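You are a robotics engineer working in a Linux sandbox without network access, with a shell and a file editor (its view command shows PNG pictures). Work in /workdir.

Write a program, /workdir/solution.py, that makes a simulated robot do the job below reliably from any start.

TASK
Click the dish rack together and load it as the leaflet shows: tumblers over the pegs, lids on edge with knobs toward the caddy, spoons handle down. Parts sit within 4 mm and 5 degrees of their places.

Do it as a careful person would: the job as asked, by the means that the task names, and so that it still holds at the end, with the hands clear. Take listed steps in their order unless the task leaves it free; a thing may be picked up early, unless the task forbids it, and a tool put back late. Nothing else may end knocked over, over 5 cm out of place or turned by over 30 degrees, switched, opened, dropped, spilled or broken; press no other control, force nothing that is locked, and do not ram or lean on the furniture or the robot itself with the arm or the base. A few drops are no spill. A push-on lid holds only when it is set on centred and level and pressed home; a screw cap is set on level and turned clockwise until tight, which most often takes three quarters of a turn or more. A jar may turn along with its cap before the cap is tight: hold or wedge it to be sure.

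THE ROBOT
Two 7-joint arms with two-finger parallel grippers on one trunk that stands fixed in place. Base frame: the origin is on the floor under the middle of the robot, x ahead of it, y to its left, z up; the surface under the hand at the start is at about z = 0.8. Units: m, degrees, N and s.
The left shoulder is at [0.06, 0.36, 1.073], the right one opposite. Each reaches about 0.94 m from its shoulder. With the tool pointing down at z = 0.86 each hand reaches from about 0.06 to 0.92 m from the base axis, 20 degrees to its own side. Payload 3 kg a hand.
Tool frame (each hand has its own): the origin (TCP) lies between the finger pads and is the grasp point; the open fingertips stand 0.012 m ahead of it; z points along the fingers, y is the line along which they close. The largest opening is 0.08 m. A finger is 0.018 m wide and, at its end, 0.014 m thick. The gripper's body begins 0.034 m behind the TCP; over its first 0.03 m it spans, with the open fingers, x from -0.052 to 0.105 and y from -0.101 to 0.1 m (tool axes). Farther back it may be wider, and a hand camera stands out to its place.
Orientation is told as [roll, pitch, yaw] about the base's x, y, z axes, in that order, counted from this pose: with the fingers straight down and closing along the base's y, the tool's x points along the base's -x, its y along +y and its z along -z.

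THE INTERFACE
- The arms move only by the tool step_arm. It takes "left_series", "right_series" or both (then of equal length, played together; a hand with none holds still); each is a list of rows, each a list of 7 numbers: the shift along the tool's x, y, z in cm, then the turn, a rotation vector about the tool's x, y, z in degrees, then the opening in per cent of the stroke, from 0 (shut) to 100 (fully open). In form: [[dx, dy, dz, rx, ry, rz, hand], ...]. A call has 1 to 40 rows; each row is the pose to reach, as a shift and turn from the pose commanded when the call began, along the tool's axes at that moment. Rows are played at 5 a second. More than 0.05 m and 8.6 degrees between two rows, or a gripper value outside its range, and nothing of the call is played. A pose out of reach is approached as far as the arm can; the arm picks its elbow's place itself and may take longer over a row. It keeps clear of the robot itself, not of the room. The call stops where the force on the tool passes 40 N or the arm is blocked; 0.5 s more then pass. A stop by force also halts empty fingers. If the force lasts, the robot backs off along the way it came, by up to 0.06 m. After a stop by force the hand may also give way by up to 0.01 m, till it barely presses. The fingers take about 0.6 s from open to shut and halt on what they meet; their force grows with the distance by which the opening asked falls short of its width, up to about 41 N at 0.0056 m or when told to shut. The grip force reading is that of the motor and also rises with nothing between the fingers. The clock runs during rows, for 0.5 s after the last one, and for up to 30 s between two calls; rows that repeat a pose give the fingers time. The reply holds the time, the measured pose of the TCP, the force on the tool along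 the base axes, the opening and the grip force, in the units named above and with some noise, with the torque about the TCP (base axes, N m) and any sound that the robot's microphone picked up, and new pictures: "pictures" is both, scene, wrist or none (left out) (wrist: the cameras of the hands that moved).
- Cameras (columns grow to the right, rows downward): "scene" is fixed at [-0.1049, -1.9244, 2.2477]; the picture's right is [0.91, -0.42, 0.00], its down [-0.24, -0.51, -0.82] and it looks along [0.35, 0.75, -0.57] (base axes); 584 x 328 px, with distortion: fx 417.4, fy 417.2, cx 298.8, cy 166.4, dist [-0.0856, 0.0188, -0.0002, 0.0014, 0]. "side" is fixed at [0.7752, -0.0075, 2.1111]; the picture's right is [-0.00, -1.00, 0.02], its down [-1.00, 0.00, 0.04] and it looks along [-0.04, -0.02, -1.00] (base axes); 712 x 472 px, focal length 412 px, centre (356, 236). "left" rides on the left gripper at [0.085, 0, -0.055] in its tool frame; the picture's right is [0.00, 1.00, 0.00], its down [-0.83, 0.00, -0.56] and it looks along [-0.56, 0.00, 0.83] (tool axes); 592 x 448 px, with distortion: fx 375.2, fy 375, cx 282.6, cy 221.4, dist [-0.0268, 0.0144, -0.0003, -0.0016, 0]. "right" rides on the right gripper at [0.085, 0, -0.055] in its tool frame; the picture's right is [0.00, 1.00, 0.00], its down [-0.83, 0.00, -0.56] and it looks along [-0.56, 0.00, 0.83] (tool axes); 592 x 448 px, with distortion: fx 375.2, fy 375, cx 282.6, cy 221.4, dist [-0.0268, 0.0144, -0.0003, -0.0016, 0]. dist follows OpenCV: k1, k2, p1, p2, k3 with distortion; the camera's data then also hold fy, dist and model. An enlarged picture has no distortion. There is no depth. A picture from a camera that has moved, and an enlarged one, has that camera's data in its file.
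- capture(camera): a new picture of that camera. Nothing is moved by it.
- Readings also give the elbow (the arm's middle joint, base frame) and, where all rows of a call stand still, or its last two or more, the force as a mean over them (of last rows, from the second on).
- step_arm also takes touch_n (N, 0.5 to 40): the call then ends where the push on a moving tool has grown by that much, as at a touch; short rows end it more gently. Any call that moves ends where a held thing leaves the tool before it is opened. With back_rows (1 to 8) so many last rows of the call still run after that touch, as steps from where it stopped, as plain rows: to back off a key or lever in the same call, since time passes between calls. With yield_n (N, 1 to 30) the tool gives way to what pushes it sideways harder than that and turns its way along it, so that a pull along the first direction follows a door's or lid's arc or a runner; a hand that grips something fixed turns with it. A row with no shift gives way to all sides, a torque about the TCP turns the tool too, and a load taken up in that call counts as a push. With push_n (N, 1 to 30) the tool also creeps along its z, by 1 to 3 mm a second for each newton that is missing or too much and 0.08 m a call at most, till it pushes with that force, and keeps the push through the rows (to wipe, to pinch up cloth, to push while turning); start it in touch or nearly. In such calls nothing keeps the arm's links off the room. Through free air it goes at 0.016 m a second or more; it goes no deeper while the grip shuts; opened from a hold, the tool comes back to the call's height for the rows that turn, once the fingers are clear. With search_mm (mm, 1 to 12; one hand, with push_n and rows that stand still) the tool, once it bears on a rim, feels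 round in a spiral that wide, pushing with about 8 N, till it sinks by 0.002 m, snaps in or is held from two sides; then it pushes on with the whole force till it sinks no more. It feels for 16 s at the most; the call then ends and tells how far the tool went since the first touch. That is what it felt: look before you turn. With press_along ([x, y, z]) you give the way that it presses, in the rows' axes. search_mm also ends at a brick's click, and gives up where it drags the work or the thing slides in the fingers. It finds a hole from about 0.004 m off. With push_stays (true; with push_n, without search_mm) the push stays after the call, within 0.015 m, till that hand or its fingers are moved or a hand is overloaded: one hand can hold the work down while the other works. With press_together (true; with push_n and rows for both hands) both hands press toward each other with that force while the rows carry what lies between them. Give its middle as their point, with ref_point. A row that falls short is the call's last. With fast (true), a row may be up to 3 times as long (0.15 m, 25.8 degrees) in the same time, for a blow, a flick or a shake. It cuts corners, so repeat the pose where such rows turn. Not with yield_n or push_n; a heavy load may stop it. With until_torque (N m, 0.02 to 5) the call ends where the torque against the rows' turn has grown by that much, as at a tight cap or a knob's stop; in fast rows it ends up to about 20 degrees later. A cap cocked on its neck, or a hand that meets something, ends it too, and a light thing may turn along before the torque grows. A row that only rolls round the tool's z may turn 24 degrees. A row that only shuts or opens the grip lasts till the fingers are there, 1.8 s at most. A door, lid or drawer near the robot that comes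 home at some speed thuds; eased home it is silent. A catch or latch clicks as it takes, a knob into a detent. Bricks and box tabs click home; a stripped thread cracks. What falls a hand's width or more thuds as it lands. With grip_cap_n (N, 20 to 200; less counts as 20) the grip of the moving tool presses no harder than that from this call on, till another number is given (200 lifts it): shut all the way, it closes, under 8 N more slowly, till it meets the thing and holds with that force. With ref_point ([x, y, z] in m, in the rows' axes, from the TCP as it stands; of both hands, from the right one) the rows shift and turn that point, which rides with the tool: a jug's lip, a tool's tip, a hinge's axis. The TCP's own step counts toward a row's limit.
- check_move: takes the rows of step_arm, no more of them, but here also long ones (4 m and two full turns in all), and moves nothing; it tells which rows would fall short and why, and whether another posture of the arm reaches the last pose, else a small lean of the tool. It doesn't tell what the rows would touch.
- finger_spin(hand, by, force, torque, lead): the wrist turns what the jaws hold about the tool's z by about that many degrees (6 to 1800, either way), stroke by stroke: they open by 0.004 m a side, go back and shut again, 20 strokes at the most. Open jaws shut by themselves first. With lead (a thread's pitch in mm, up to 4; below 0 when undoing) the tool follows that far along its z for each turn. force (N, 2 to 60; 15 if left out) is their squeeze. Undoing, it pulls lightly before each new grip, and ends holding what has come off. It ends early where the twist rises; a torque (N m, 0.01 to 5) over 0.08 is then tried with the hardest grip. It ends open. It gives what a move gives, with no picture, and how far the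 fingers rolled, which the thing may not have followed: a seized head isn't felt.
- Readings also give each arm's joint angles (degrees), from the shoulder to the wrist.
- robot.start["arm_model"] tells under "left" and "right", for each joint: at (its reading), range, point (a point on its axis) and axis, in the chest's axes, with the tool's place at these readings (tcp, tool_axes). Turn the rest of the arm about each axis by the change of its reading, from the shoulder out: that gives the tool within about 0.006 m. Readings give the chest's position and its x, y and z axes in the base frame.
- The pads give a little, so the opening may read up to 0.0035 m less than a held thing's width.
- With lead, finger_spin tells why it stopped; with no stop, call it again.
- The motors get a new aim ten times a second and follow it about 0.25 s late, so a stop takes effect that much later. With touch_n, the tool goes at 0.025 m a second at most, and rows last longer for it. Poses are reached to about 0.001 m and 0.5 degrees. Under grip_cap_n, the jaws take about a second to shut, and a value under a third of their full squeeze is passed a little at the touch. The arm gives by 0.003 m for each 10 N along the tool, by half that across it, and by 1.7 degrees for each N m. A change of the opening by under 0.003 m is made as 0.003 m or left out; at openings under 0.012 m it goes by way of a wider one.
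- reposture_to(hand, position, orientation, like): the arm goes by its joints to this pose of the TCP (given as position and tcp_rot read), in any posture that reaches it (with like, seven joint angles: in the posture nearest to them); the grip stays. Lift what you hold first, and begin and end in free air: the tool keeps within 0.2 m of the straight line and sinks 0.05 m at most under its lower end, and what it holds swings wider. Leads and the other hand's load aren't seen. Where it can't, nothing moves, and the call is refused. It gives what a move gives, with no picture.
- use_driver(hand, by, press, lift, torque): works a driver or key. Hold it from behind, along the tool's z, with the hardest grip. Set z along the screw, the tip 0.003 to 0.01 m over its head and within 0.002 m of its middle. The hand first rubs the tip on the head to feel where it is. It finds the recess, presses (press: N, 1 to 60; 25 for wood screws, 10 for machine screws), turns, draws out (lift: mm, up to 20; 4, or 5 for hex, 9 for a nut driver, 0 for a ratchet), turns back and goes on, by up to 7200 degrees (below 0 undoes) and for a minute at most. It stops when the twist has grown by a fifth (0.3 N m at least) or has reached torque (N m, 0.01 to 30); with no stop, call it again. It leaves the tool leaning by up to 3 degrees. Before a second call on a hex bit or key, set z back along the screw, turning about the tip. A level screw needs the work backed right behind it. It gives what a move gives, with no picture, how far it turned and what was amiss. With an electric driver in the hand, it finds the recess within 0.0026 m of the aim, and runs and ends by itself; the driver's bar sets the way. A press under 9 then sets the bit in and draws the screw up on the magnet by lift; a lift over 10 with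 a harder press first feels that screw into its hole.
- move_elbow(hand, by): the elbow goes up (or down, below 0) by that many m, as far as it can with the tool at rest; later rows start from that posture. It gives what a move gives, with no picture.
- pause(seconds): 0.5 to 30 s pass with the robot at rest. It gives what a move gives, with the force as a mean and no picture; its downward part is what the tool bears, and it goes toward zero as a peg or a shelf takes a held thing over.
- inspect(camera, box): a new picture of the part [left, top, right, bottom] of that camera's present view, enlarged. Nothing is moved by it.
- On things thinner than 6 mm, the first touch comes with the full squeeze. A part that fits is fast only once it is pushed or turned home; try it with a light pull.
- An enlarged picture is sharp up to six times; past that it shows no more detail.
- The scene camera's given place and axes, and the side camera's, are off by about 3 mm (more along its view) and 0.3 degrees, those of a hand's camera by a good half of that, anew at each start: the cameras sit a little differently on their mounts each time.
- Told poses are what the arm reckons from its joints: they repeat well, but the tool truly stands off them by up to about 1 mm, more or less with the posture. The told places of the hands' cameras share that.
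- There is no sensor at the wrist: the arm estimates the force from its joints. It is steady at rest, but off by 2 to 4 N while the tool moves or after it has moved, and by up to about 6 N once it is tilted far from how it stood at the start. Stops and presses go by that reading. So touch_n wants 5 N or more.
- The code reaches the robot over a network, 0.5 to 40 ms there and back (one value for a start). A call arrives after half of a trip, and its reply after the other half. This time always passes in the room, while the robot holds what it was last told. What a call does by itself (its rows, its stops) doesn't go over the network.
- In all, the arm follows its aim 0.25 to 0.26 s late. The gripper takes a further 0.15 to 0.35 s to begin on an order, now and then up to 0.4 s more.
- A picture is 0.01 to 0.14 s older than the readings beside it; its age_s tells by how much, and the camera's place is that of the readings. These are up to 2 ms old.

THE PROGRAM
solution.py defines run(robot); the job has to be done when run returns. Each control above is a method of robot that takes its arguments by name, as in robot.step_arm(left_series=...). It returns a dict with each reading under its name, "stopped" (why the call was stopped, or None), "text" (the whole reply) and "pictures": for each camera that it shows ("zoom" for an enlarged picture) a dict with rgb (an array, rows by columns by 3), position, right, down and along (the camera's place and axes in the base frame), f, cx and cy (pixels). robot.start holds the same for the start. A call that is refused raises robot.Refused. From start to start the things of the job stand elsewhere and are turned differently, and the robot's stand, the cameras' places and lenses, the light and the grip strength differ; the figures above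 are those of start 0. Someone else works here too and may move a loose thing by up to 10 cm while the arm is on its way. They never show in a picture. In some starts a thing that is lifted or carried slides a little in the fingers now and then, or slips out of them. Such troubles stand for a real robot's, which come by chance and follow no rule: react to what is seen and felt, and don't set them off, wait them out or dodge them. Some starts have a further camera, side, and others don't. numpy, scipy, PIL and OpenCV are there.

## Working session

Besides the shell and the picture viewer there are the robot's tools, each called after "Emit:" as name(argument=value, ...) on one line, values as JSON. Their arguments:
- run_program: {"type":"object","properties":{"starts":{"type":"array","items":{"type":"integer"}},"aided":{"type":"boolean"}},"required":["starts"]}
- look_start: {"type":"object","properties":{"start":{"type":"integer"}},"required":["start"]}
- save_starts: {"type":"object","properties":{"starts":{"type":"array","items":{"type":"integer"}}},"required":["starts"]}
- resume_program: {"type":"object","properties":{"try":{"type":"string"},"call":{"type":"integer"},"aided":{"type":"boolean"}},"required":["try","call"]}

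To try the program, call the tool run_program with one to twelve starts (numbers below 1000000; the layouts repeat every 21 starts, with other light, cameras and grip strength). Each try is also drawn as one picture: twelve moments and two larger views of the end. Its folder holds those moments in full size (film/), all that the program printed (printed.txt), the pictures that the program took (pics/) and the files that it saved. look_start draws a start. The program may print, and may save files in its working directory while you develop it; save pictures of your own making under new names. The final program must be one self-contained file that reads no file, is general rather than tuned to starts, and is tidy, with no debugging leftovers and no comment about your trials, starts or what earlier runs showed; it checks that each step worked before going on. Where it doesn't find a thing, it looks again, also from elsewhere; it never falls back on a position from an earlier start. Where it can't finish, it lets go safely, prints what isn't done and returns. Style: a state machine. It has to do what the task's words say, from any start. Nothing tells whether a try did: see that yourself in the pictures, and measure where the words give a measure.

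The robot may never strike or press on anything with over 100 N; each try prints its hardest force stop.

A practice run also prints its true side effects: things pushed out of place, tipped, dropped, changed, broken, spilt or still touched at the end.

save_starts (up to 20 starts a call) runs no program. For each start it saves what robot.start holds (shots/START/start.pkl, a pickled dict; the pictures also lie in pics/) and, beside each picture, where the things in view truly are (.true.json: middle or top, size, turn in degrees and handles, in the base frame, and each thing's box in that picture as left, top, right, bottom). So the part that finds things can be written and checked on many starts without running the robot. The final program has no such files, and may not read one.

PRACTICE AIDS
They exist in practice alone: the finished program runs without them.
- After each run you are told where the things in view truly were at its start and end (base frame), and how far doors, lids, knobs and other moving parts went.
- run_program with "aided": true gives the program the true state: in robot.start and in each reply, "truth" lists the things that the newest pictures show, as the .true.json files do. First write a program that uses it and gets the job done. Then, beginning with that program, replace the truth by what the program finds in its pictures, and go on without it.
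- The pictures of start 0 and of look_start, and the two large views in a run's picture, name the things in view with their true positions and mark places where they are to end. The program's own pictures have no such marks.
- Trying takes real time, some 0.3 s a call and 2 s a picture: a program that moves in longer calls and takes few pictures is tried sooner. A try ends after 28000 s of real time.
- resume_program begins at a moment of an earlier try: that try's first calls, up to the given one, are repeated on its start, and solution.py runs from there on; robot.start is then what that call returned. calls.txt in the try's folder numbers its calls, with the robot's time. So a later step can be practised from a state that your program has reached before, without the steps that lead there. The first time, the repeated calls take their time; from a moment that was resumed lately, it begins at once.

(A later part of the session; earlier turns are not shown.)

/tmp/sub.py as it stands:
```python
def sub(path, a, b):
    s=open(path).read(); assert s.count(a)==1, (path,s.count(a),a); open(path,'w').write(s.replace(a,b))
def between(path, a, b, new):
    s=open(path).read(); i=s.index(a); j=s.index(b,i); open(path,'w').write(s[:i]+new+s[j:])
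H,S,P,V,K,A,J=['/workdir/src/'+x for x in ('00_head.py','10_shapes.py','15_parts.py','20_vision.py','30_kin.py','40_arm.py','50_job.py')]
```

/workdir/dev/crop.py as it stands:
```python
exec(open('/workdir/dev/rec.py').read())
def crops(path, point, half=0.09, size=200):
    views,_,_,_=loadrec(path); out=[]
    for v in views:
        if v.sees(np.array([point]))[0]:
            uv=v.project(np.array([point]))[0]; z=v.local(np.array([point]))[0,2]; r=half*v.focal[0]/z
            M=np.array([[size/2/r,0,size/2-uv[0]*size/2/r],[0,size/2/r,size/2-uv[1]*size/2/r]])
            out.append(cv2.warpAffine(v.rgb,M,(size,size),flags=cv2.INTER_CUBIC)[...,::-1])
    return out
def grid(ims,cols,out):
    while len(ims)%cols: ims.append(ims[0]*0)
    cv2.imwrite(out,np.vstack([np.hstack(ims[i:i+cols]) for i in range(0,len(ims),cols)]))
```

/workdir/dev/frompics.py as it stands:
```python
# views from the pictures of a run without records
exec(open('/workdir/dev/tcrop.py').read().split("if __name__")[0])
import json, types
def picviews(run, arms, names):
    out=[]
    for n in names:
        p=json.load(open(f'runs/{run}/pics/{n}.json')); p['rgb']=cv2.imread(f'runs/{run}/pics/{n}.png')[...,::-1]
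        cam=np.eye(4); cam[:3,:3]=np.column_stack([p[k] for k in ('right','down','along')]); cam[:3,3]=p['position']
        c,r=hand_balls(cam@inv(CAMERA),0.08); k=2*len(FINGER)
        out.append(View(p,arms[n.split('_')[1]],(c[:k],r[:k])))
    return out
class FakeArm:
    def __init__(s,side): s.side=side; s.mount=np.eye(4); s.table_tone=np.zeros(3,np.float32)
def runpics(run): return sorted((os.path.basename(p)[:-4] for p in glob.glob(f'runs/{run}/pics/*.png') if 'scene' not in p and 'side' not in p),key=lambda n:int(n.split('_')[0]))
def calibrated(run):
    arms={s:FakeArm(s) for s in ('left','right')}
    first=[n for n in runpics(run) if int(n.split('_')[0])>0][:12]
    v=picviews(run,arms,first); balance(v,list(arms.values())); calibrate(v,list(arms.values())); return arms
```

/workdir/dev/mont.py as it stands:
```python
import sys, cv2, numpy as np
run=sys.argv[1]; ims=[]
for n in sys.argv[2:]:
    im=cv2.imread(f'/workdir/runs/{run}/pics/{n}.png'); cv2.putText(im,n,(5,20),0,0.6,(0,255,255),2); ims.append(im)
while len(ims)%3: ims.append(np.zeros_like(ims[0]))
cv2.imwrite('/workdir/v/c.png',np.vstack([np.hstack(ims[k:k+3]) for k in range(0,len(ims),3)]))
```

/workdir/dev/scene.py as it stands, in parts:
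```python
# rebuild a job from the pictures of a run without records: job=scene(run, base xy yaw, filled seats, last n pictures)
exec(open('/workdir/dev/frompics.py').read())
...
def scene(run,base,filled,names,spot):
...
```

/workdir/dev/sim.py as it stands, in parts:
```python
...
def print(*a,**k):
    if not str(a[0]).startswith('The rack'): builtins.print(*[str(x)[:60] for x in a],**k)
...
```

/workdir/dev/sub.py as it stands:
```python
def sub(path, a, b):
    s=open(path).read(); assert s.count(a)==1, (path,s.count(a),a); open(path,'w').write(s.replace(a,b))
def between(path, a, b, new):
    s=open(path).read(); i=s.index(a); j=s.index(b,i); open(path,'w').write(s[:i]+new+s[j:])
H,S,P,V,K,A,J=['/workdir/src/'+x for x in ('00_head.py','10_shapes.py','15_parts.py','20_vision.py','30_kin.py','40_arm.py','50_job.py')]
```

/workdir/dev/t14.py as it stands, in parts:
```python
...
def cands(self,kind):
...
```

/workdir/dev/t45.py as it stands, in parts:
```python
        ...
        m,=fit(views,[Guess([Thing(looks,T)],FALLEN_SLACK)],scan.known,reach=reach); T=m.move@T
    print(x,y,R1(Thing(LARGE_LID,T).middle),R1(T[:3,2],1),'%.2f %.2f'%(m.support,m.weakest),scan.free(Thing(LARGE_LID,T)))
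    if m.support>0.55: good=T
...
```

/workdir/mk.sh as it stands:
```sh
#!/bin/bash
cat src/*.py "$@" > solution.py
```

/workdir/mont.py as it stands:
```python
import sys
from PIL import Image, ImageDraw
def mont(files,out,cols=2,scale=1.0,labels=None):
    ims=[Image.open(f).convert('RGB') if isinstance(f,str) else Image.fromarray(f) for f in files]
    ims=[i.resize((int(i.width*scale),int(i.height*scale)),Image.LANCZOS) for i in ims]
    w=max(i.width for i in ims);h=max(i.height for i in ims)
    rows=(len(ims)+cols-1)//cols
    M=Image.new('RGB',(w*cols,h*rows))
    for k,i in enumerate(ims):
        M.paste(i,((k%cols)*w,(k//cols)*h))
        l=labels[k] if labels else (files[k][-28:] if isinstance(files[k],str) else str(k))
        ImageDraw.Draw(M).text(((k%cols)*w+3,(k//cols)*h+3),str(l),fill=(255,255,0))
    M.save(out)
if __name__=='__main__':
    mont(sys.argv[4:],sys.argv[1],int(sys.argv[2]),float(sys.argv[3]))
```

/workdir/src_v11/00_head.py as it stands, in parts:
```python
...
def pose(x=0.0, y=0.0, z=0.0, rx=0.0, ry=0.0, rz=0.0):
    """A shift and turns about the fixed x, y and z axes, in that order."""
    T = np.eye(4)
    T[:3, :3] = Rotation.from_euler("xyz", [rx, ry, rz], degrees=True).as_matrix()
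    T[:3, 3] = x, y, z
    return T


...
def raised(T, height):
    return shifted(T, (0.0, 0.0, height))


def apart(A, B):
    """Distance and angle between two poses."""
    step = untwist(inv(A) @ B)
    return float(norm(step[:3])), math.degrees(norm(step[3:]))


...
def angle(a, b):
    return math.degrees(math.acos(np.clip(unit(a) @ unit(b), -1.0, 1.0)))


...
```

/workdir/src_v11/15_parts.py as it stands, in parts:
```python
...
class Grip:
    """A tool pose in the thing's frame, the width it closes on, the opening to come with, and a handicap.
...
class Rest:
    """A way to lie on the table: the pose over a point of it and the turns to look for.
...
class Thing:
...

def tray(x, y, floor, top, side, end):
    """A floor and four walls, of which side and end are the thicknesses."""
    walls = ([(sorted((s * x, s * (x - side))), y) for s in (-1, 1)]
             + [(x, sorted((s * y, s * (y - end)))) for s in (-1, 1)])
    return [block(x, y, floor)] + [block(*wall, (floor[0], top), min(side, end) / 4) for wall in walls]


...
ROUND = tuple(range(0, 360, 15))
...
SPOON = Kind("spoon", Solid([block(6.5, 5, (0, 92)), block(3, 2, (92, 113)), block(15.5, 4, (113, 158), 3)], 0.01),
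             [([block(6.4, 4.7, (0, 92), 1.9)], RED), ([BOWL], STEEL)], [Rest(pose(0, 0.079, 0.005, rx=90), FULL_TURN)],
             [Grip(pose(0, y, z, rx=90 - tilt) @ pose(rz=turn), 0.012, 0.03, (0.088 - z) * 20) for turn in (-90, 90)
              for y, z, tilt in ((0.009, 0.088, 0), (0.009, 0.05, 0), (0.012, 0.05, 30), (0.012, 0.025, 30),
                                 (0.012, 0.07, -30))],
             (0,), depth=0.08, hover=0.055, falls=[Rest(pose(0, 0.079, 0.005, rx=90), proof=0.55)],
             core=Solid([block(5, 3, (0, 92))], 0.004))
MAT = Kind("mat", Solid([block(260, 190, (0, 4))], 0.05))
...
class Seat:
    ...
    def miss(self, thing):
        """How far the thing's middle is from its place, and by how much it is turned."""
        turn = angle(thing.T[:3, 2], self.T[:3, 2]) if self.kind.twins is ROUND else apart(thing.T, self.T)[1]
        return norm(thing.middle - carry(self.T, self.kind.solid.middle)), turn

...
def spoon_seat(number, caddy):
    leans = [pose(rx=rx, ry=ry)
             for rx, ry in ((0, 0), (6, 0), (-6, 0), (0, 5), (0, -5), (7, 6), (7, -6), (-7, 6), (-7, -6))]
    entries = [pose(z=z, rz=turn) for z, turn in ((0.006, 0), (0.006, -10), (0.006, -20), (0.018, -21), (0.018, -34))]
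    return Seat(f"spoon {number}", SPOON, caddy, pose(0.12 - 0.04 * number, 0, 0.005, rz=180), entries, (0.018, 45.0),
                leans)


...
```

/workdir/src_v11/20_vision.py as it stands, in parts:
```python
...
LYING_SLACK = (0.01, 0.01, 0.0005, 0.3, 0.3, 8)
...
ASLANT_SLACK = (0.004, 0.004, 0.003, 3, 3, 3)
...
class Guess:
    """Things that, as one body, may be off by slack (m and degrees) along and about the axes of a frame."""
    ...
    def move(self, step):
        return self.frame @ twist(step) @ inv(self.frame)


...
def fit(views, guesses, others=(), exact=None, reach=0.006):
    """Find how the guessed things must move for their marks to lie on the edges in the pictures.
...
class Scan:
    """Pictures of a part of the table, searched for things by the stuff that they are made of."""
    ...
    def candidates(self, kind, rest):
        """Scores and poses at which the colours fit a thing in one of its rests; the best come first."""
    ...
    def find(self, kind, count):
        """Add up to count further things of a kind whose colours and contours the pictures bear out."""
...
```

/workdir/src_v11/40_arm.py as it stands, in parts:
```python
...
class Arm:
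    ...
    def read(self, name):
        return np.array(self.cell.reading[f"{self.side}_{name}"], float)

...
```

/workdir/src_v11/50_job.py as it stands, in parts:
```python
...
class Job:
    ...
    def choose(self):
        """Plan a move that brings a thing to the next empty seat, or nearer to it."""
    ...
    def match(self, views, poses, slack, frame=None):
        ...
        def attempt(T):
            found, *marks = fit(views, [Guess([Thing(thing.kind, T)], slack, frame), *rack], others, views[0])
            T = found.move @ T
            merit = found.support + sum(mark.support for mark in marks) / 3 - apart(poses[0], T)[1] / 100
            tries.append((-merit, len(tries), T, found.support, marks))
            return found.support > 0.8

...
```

View /workdir/v/c.png

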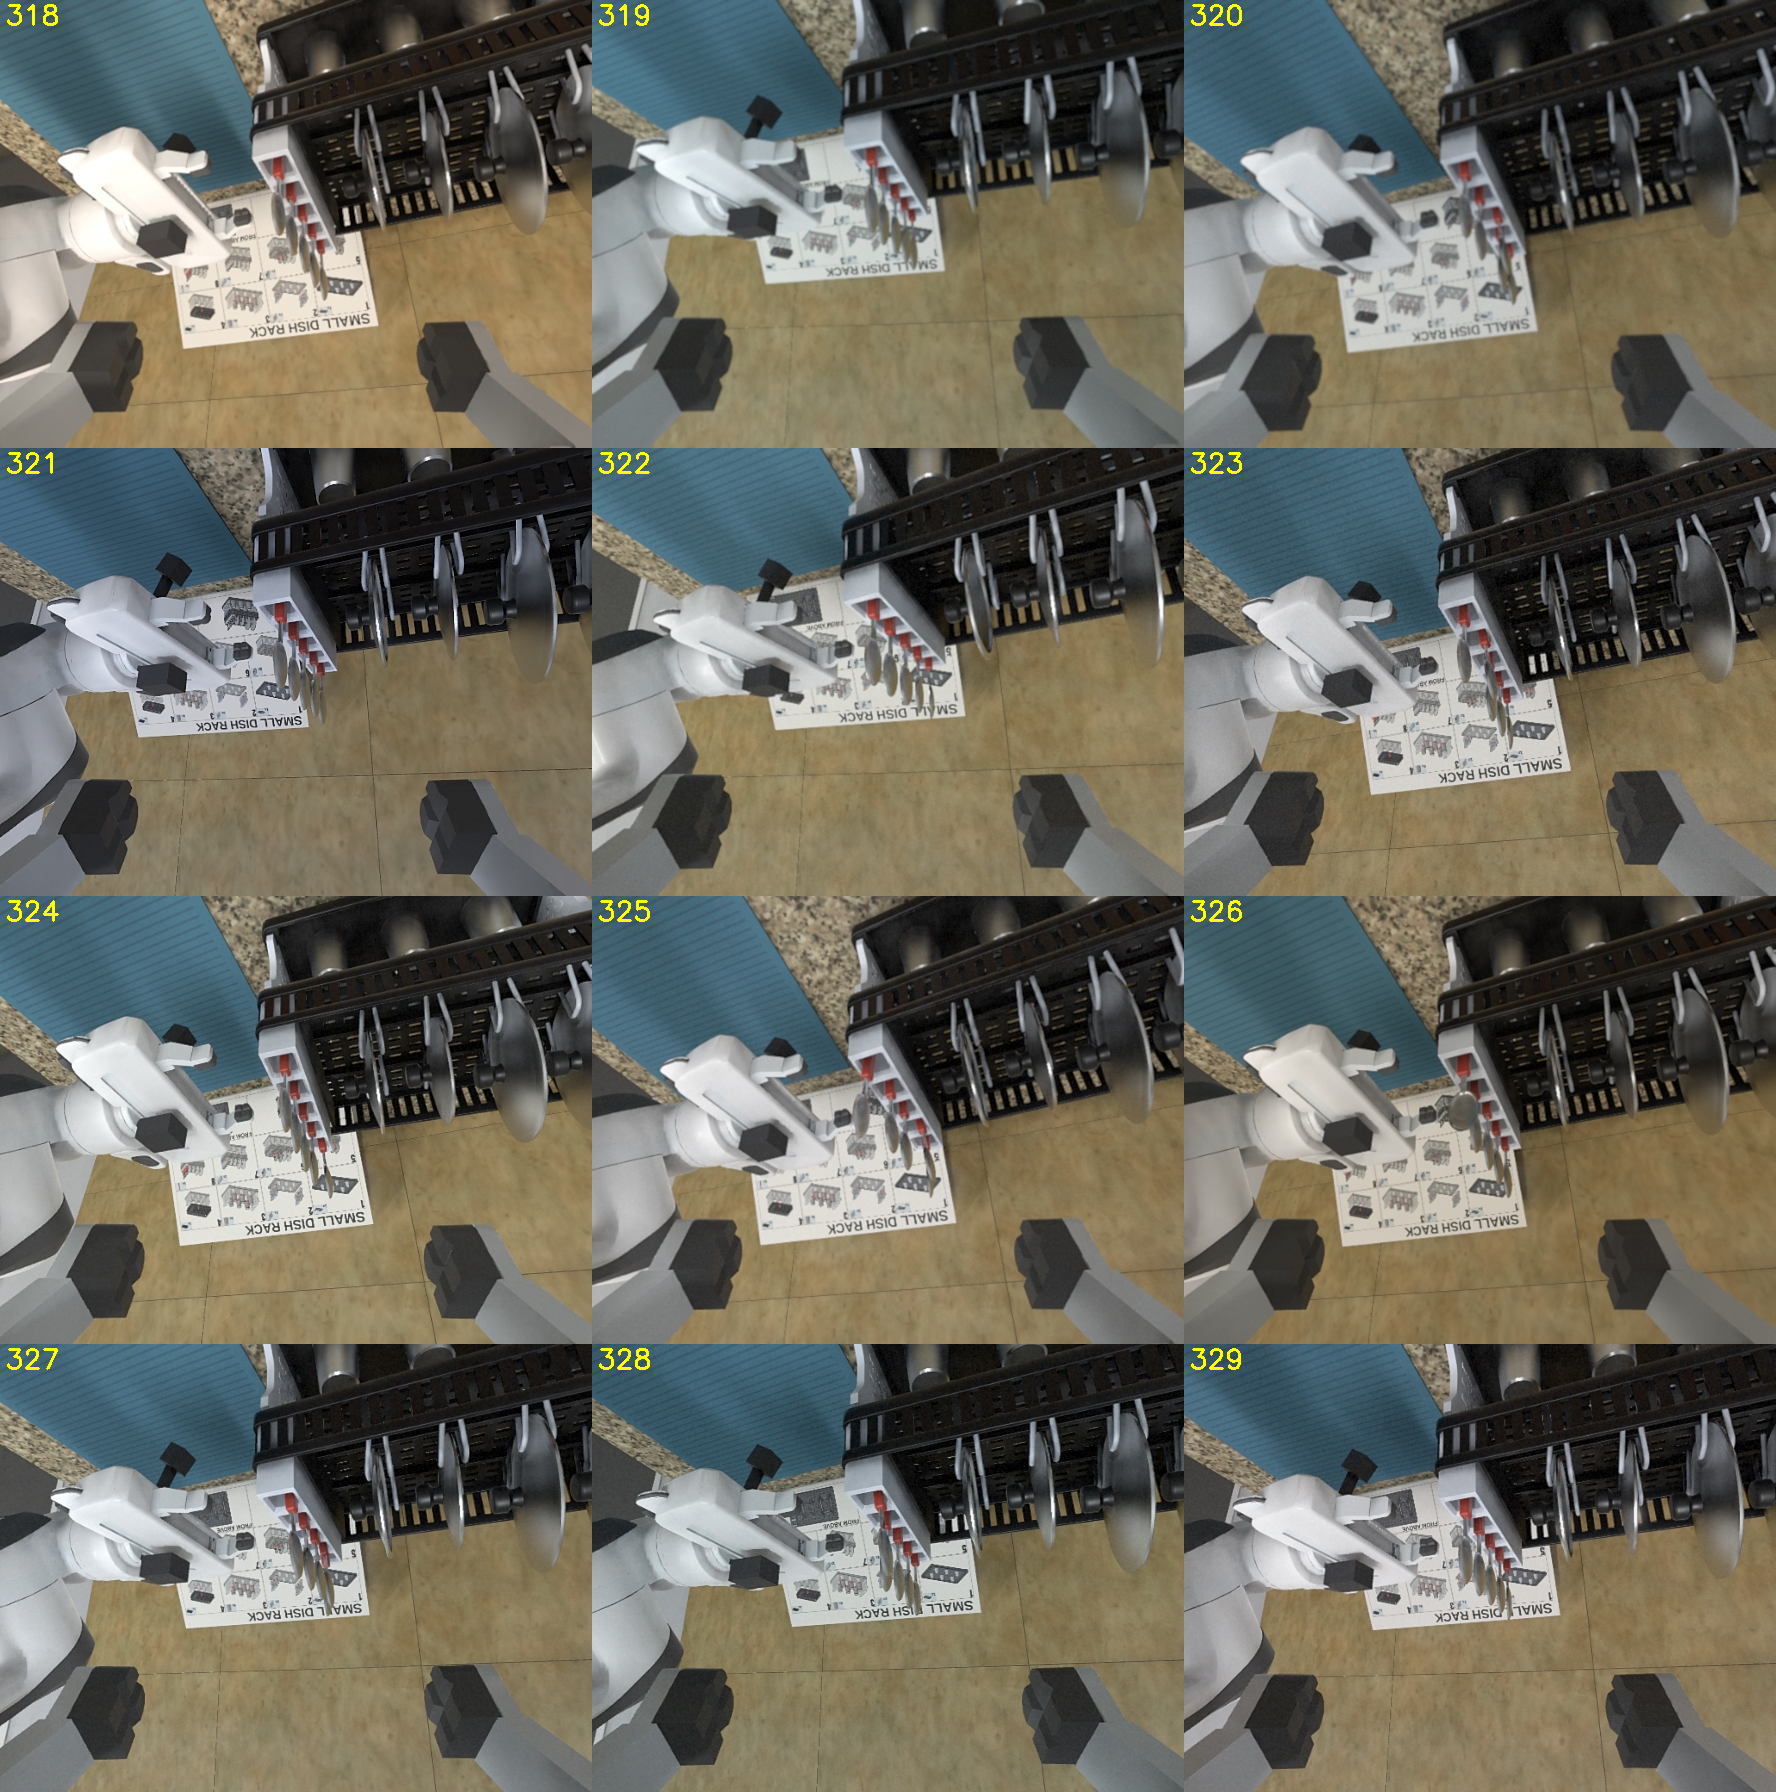

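```bash
cd /workdir; cat dev/tcrop.py | head -20 | cut -c1-200; cat > dev/t401.py <<'EOF'
exec(open('/workdir/dev/scene.py').read())
run='045_start326'
arms=calibrated(run); names=runpics(run)
def sp(views,T,others=()):
    out=[]
    for roll in (0,90,180,270):
        t=Thing(SPOON,T@pose(rz=roll)@pose(rx=0))
        if roll%180: 
            t.T=raised(t.T,0.006)
        for slack in (LYING_SLACK,ASLANT_SLACK,ASLANT_SLACK):
            m,=fit(views,[Guess([t],slack)],others); t.T=m.move@t.T
        out.append(f'{roll}: {m.support:.2f}/{m.weakest:.2f} {R1(t.middle)}')
    return out
for a,b in ((645,681),(687,721),(728,762),(861,896)):
    views=picviews(run,arms,[n for n in names if a<=int(n.split('_')[0])<=b])
    sc=Scan(views); cands=sc.candidates(SPOON,SPOON.rests[0])
    for s,T in cands[:2]:
        t=Thing(SPOON,T)
        for _ in range(2):
            m,=fit(views,[Guess([t],LYING_SLACK)],reach=0.016); t.T=m.move@t.T
        print(a,'%.2f'%s,'flat %.2f %.2f'%(m.support,m.weakest),R1(t.middle),sp(views,t.T))
for run in ('045_start326','045_start318','045_start320','045_start324'):
    arms=calibrated(run); views=picviews(run,arms,[n for n in runpics(run) if int(n.split('_')[0])>0][:12])
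    sc=Scan(views); sc.find(SPOON,5)
    for t in sc.known:
        m,=fit(views,[Guess([t],LYING_SLACK)],sc.known)
        print(run,'%.2f %.2f'%(m.support,m.weakest),[x[:14] for x in sp(views,t.T,[o for o in sc.known if o is not t])])
EOF
OMP_NUM_THREADS=1 python dev/t401.py
```

```text
# tcrop.py RUN:k:x,y[:half] ... crops round a point in the 4 nearest views
exec(open('/workdir/dev/crop.py').read())
def pc(views,p,half=0.09,size=200,n=4,things=(),label=''):
    out=[]
    for v in sorted(views,key=lambda v:norm(v.project(np.array([p]))[0]-v.centre)+1e3*(not v.sees(np.array([p]))[0]))[:n]:
        uv=v.project(np.array([p]))[0]; rr=half*v.focal[0]/v.local(np.array([p]))[0,2]; s=size/2/rr
        im=cv2.warpAffine(v.rgb,np.array([[s,0,size/2-uv[0]*s],[0,s,size/2-uv[1]*s]]),(size,size),flags=cv2.INTER_CUBIC)[...,::-1].copy()
        for t in things:
            for pieces,_ in t.kind.marks[:1]:
                for u in v.project(carry(t.T,outline(v,pieces,t.T,[])[0])): cv2.circle(im,tuple(int(x) for x in np.clip((u-uv)*s+size/2,-9,9999)),1,(0,0,255),-1)
        cv2.putText(im,label,(4,14),0,0.45,(0,255,255),1); out.append(im)
    return out
if __name__=='__main__' and sys.argv[0].endswith('tcrop.py'):
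    ims=[]
    for a in sys.argv[1:]:
        r,k,xy=a.split(':'); views=loadrec(sorted(glob.glob(f'runs/{r}/rec/*survey*'))[int(k)])[0]
        ims+=pc(views,np.array([*map(float,xy.split(',')),0.83]),label=a[9:])
    grid(ims,8,'v/c.png')Traceback (most recent call last):
  File "/workdir/dev/t401.py", line 1, in <module>
    exec(open('/workdir/dev/scene.py').read())
    ~~~~^^^^^^^^^^^^^^^^^^^^^^^^^^^^^^^^^^^^^^
  File "<string>", line 2, in <module>
  File "<string>", line 2, in <module>
  File "<string>", line 2, in <module>
  File "<string>", line 1, in <module>
  File "<string>", line 1, in <module>
  File "<string>", line 10, in <module>
  File "/workdir/dev/mont.py", line 2, in <module>
    run=sys.argv[1]; ims=[]
        ~~~~~~~~^^^
IndexError: list index out of range
```

```bash
cd /workdir; mv dev/mont.py dev/pics3.py; grep -ln "mont" dev/*.py dev/*.sh | tr '\n' ' '; echo; cat dev/crop.py | cut -c1-200 | head -30; grep -n "mont" dev/*.py | cut -c1-160 | head -30; grep -n "def grid" dev/*.py; ls dev/__pycache__ 2>/dev/null
```

```text
dev/fake.py dev/t10.py dev/t11.py dev/t12.py dev/t4.py dev/t8.py 
exec(open('/workdir/dev/rec.py').read())
def crops(path, point, half=0.09, size=200):
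    views,_,_,_=loadrec(path); out=[]
    for v in views:
        if v.sees(np.array([point]))[0]:
            uv=v.project(np.array([point]))[0]; z=v.local(np.array([point]))[0,2]; r=half*v.focal[0]/z
            M=np.array([[size/2/r,0,size/2-uv[0]*size/2/r],[0,size/2/r,size/2-uv[1]*size/2/r]])
            out.append(cv2.warpAffine(v.rgb,M,(size,size),flags=cv2.INTER_CUBIC)[...,::-1])
    return out
def grid(ims,cols,out):
    while len(ims)%cols: ims.append(ims[0]*0)
    cv2.imwrite(out,np.vstack([np.hstack(ims[i:i+cols]) for i in range(0,len(ims),cols)]))
dev/fake.py:10:from mont import mont
dev/t10.py:4:mont([(255*(v.rgb/255.)**0.8).astype(np.uint8) for v in views],'v/sv.png',4,0.7)
dev/t11.py:13:mont(ims,'v/a.png',3,0.45)
dev/t12.py:22:mont(ims,'v/a.png',2,2)
dev/t4.py:12:mont([ims[k] for k in (0,3,5,8)],'v/a.png',2,0.8)
dev/t4.py:13:mont([v.rgb[::-1,::-1].copy() for v in views],'v/b.png',4,0.7)
dev/t8.py:8:mont(ims,'v/a.png',4,1.25)
dev/crop.py:10:def grid(ims,cols,out):
dev/top.py:11:def grid(ims,cols,out):
```

```bash
cd /workdir; cat > dev/mont.py <<'EOF'
import cv2, numpy as np
def mont(ims, out, cols, scale=1.0):
    ims=[cv2.resize(np.ascontiguousarray(im[...,::-1]),None,fx=scale,fy=scale,interpolation=cv2.INTER_AREA if scale<1 else cv2.INTER_CUBIC) for im in ims]
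    while len(ims)%cols: ims.append(ims[0]*0)
    cv2.imwrite(out,np.vstack([np.hstack(ims[i:i+cols]) for i in range(0,len(ims),cols)]))
EOF
OMP_NUM_THREADS=1 python dev/t401.py
```

```text
645 0.43 flat 0.36 0.35 [531.5 -178.8 806.2] ['0: 0.49/0.45 [531.1 -178.0 811.3]', '90: 0.75/0.67 [531.6 -176.8 812.3]', '180: 0.45/0.43 [531.3 -178.5 809.9]', '270: 0.79/0.77 [531.3 -177.4 812.1]']
645 0.40 flat 0.13 0.12 [1005.9 -347.9 805.0] ['0: 0.12/0.09 [1004.5 -348.1 804.7]', '90: 0.13/0.11 [1004.0 -348.8 808.4]', '180: 0.14/0.13 [1005.4 -348.0 805.4]', '270: 0.12/0.11 [1003.3 -348.2 808.4]']
687 0.48 flat 0.16 0.14 [1027.9 -188.9 805.1] ['0: 0.16/0.12 [1025.6 -189.0 805.4]', '90: 0.22/0.22 [1031.5 -188.0 811.3]', '180: 0.16/0.13 [1028.0 -188.1 806.6]', '270: 0.21/0.20 [1032.2 -186.8 811.8]']
687 0.47 flat 0.34 0.31 [531.0 -177.5 805.7] ['0: 0.44/0.40 [531.0 -178.5 811.0]', '90: 0.80/0.60 [531.8 -177.0 813.0]', '180: 0.45/0.43 [531.0 -178.0 810.8]', '270: 0.85/0.70 [531.3 -177.3 811.8]']
728 0.48 flat 0.14 0.12 [984.5 -81.9 805.0] ['0: 0.15/0.11 [985.9 -81.7 805.3]', '90: 0.12/0.08 [983.8 -80.4 810.4]', '180: 0.14/0.13 [987.8 -81.4 806.6]', '270: 0.11/0.08 [989.6 -81.4 811.1]']
728 0.48 flat 0.37 0.34 [531.3 -175.8 806.2] ['0: 0.61/0.46 [531.4 -176.8 811.5]', '90: 0.80/0.55 [531.7 -176.6 812.1]', '180: 0.58/0.46 [531.1 -176.4 811.3]', '270: 0.85/0.59 [531.2 -176.9 811.5]']
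861 0.48 flat 0.19 0.16 [1065.2 -84.8 805.0] ['0: 0.18/0.17 [1065.1 -84.6 805.1]', '90: 0.15/0.16 [1062.2 -84.9 810.8]', '180: 0.17/0.15 [1065.1 -84.3 805.7]', '270: 0.20/0.19 [1059.6 -89.8 811.4]']
861 0.47 flat 0.39 0.34 [531.8 -176.3 806.5] ['0: 0.59/0.48 [531.5 -176.8 811.4]', '90: 0.80/0.54 [531.7 -176.9 812.4]', '180: 0.58/0.43 [531.3 -176.4 811.4]', '270: 0.84/0.60 [531.2 -177.0 811.7]']
045_start326 0.80 0.56 ['0: 0.80/0.58 [', '90: 0.66/0.63 ', '180: 0.81/0.59', '270: 0.60/0.52']
045_start326 0.78 0.68 ['0: 0.83/0.69 [', '90: 0.79/0.64 ', '180: 0.88/0.75', '270: 0.75/0.61']
045_start326 0.74 0.53 ['0: 0.74/0.51 [', '90: 0.58/0.53 ', '180: 0.74/0.58', '270: 0.65/0.52']
045_start326 0.71 0.67 ['0: 0.72/0.70 [', '90: 0.64/0.63 ', '180: 0.72/0.67', '270: 0.67/0.61']
045_start326 0.73 0.59 ['0: 0.75/0.64 [', '90: 0.67/0.57 ', '180: 0.70/0.54', '270: 0.68/0.55']
045_start318 0.76 0.73 ['0: 0.74/0.69 [', '90: 0.63/0.47 ', '180: 0.76/0.62', '270: 0.66/0.60']
045_start318 0.82 0.77 ['0: 0.81/0.74 [', '90: 0.69/0.66 ', '180: 0.77/0.70', '270: 0.69/0.68']
045_start318 0.67 0.62 ['0: 0.72/0.61 [', '90: 0.74/0.65 ', '180: 0.76/0.66', '270: 0.70/0.57']
045_start318 0.73 0.64 ['0: 0.71/0.62 [', '90: 0.66/0.56 ', '180: 0.71/0.62', '270: 0.64/0.54']
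045_start318 0.64 0.64 ['0: 0.71/0.65 [', '90: 0.68/0.61 ', '180: 0.75/0.65', '270: 0.73/0.64']
045_start320 0.77 0.59 ['0: 0.80/0.57 [', '90: 0.76/0.69 ', '180: 0.82/0.60', '270: 0.74/0.61']
045_start320 0.77 0.51 ['0: 0.79/0.54 [', '90: 0.71/0.56 ', '180: 0.79/0.56', '270: 0.72/0.56']
045_start320 0.76 0.58 ['0: 0.77/0.55 [', '90: 0.68/0.56 ', '180: 0.78/0.59', '270: 0.68/0.58']
045_start320 0.65 0.51 ['0: 0.68/0.51 [', '90: 0.61/0.51 ', '180: 0.72/0.59', '270: 0.68/0.51']
045_start320 0.65 0.37 ['0: 0.68/0.40 [', '90: 0.51/0.49 ', '180: 0.70/0.41', '270: 0.70/0.55']
045_start324 0.78 0.63 ['0: 0.82/0.66 [', '90: 0.73/0.69 ', '180: 0.85/0.70', '270: 0.76/0.66']
045_start324 0.77 0.66 ['0: 0.78/0.67 [', '90: 0.67/0.63 ', '180: 0.76/0.67', '270: 0.68/0.61']
045_start324 0.70 0.60 ['0: 0.73/0.57 [', '90: 0.73/0.66 ', '180: 0.73/0.64', '270: 0.77/0.66']
045_start324 0.71 0.57 ['0: 0.75/0.60 [', '90: 0.63/0.58 ', '180: 0.76/0.61', '270: 0.66/0.52']
045_start324 0.66 0.41 ['0: 0.67/0.44 [', '90: 0.61/0.59 ', '180: 0.64/0.40', '270: 0.68/0.62']
```

```bash
cd /workdir; python - <<'EOF'
exec(open('/workdir/dev/sub.py').read())
sub(P,'''             [Grip(pose(0, y, z, rx=90 - tilt) @ pose(rz=turn), 0.012, 0.03, (0.088 - z) * 20) for turn in (-90, 90)
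              for y, z, tilt in ((0.009, 0.088, 0), (0.009, 0.05, 0), (0.012, 0.05, 30), (0.012, 0.025, 30),
                                 (0.012, 0.07, -30))],
             (0,), depth=0.08, hover=0.055, falls=[Rest(pose(0, 0.079, 0.005, rx=90), proof=0.55)],
''','''             handle_grips(0, 12, ((9, 88, 0), (9, 50, 0), (12, 50, 30), (12, 25, 30), (12, 70, -30))),
             (0,), depth=0.08, hover=0.055, falls=[Rest(pose(0, 0.079, 0.005, rx=90), proof=0.55)],
             spares=[grip for side, width in ((90, 9), (180, 12), (270, 9))
                     for grip in handle_grips(side, width, ((9, 20, 0), (11, 30, 30), (11, 15, 30), (12, 25, 50)))],
''')
sub(P,'''def tray(x, y''','''def handle_grips(side, width, holds):
    """Grips across a spoon's handle from one of its sides, for triples of stand-off, height (mm) and tilt."""
    return [Grip(pose(rz=side) @ pose(0, y / 1000, z / 1000, rx=90 - tilt) @ pose(rz=turn), width / 1000, 0.03,
                 (88 - z) / 50) for turn in (-90, 90) for y, z, tilt in holds]


def tray(x, y''')
sub(P,'''        turn = angle(thing.T[:3, 2], self.T[:3, 2]) if self.kind.twins is ROUND else apart(thing.T, self.T)[1]
''','''        turn = (angle(thing.T[:3, 2], self.T[:3, 2]) if self.kind.twins is ROUND
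                else min(apart(thing.T, self.T @ lean)[1] for lean in self.leans))
''')
sub(P,'''    leans = [pose(rx=rx, ry=ry)
''','''    """A spoon stands loosely in its compartment: it may lean any way, and its bowl may face sideways."""
    leans = [pose(rx=rx, ry=ry) @ pose(rz=turn) for turn in (0, 90)
''')
sub(J,'''- apart(poses[0], T)[1] / 100
''','''- min(apart(poses[0], T)[1], 15) / 100
''')
EOF
awk 'length>120' src/*.py
cat > dev/t402.py <<'EOF'
exec(open('/workdir/dev/scene.py').read())
run='045_start326'; names=runpics(run)
job,views=scene(run,(0.762,-0.101,0),19,[n for n in names if 645<=int(n.split('_')[0])<=681],(0.52,-0.17))
c=job.cell; arms=[v.arm for v in (views[0],views[-1])]
pickle.dump(dict(things=[(t.kind.name,t.T) for t in c.things],seats=[c.things.index(x.thing) if x.thing else None for x in job.seats],
   arms=[(a.mount,a.table_tone,0.08) for a in arms],start={k:v for k,v in c.robot.start.items() if k!='pictures'}),open('/tmp/state0640.pkl','wb'))
t=time.time()
try:
    job.choose(); m=job.move
    while m: print(m.arm.side,'%.1f'%m.cost,R1(m.grip.T[:3,3]),R1(m.grip.T[:3,2],1),R1(m.end[:3,3])); m=m.onward
except Trouble as e: print(e)
print(time.time()-t)
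EOF
OMP_NUM_THREADS=1 python dev/t402.py; grep -n "capture" runs/045_start326/calls.txt | sed -n '200,215p'
```

```text
before 279 MB
survey 38s 405 MB
mat[689.2 -569.0 802.0]2 z[0.0 0.0 1.0]; leaflet on its stand[1089.5 -531.0 955.0]0 z[0.0 0.0 1.0]; panel holder[531.4 145.8 810.5]88 z[0.0 0.0 1.0]; spoon[531.3 -177.4 812.1]-56 z[0.8 -0.5 0.1];
left 10.2 [-9.0 0.0 20.0] [1.0 -0.0 0.0] [770.9 280.7 1007.7]
right 1.3 [0.0 9.0 88.0] [0.0 -1.0 0.0] [680.3 -255.1 984.0]
6.419410943984985
642:642 1005.9 s capture
644:644 1008.0 s capture
646:646 1011.0 s capture
651:651 1018.7 s capture
653:653 1022.0 s capture
655:655 1025.1 s capture
657:657 1026.8 s capture
659:659 1028.8 s capture
661:661 1030.6 s capture
663:663 1033.2 s capture
665:665 1036.2 s capture
671:671 1073.8 s capture
673:673 1076.8 s capture
675:675 1079.7 s capture
677:677 1082.3 s capture
679:679 1084.3 s capture
```

```bash
cd /workdir; python - <<'EOF'
import glob,os
names=sorted((os.path.basename(p)[:-4] for p in glob.glob('runs/045_start326/pics/*.png')),key=lambda n:int(n.split('_')[0])); names=[n for n in names if int(n.split('_')[0])>0]
caps=[l.split()[0] for l in open('runs/045_start326/calls.txt') if 'capture' in l]
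print(len(names),len(caps),[(n,c) for n,c in zip(names,caps) if 627<=int(n.split('_')[0])<=647])
EOF
cp /tmp/state0640.pkl dev/state0640.pkl
cat > dev/e32.py <<'EOF'

RESUME = '/workdir/dev/state0640.pkl'
EOF
./mk.sh dev/wrap.py dev/e32.py
```

```text
286 286 [('627_right', '574'), ('628_left', '575'), ('630_right', '577'), ('631_left', '578'), ('637_right', '584'), ('638_left', '585'), ('645_left', '591'), ('647_left', '593')]
```

Emit:
resume_program(try="045_start326", call=585)

```text
start 326: the program ran to its end; ended at 980 s after 48 calls; force stops 0; side effects: none; picture: runs/046_start326/film.png
truly, at the start (base frame, m): rack base middle [0.785, -0.135, 0.829], turned -172.0 degrees; small tumbler middle [0.47, -0.467, 0.844], turned -88.0 degrees; small tumbler middle [0.473, -0.572, 0.844], turned -88.0 degrees; small tumbler middle [0.477, -0.677, 0.844], turned -88.0 degrees; small tumbler middle [0.565, -0.464, 0.844], turned -88.0 degrees; small tumbler middle [0.568, -0.569, 0.844], turned -88.0 degrees; small tumbler middle [0.572, -0.674, 0.844], turned -88.0 degrees; rack basket middle [0.899, 0.313, 0.837], turned -84.0 degrees; large washed lid middle [0.86, -0.469, 0.823], turned -88.0 degrees; large washed lid middle [0.866, -0.654, 0.823], turned -88.0 degrees; small washed lid middle [0.687, -0.45, 0.823], turned 70.0 degrees; small washed lid middle [0.689, -0.623, 0.823], turned -102.0 degrees; spoon caddy middle [0.576, 0.383, 0.842], turned -151.0 degrees; red-handled spoon middle [0.525, -0.017, 0.805], turned 101.0 degrees; red-handled spoon middle [0.485, -0.098, 0.805], turned 87.0 degrees; red-handled spoon middle [0.533, -0.154, 0.805], turned 89.0 degrees
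truly, at the end (base frame, m): rack base middle [0.762, -0.101, 0.829], turned 180.0 degrees; small tumbler middle [0.809, -0.1, 0.854], turned 16.0 degrees; small tumbler middle [0.715, 0.001, 0.854], turned -77.0 degrees; small tumbler middle [0.713, -0.201, 0.854], turned -58.0 degrees; small tumbler middle [0.81, -0.001, 0.854], turned -149.0 degrees; small tumbler middle [0.809, -0.202, 0.854], turned -119.0 degrees; small tumbler middle [0.714, -0.099, 0.854], turned -61.0 degrees; rack basket middle [0.762, -0.1, 0.979], turned 180.0 degrees; large washed lid middle [0.762, 0.024, 1.04], turned 179.0 degrees; large washed lid middle [0.762, -0.046, 1.04], turned 178.0 degrees; small washed lid middle [0.762, -0.115, 1.023], turned -1.0 degrees; small washed lid middle [0.762, -0.185, 1.023], turned 176.0 degrees; spoon caddy middle [0.761, -0.255, 1.003], turned 180.0 degrees; red-handled spoon middle [0.721, -0.256, 1.045], turned 180.0 degrees; red-handled spoon middle [0.76, -0.255, 1.045], turned 180.0 degrees; red-handled spoon middle [0.682, -0.256, 1.045], turned 146.0 degrees
#640 spoon 5 HAND l14/10 [531.3 -177.4 812.1] [770.9 280.7 1007.7]
The rack is clicked together and loaded.
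calls 687 sim 979.9 real 123
```

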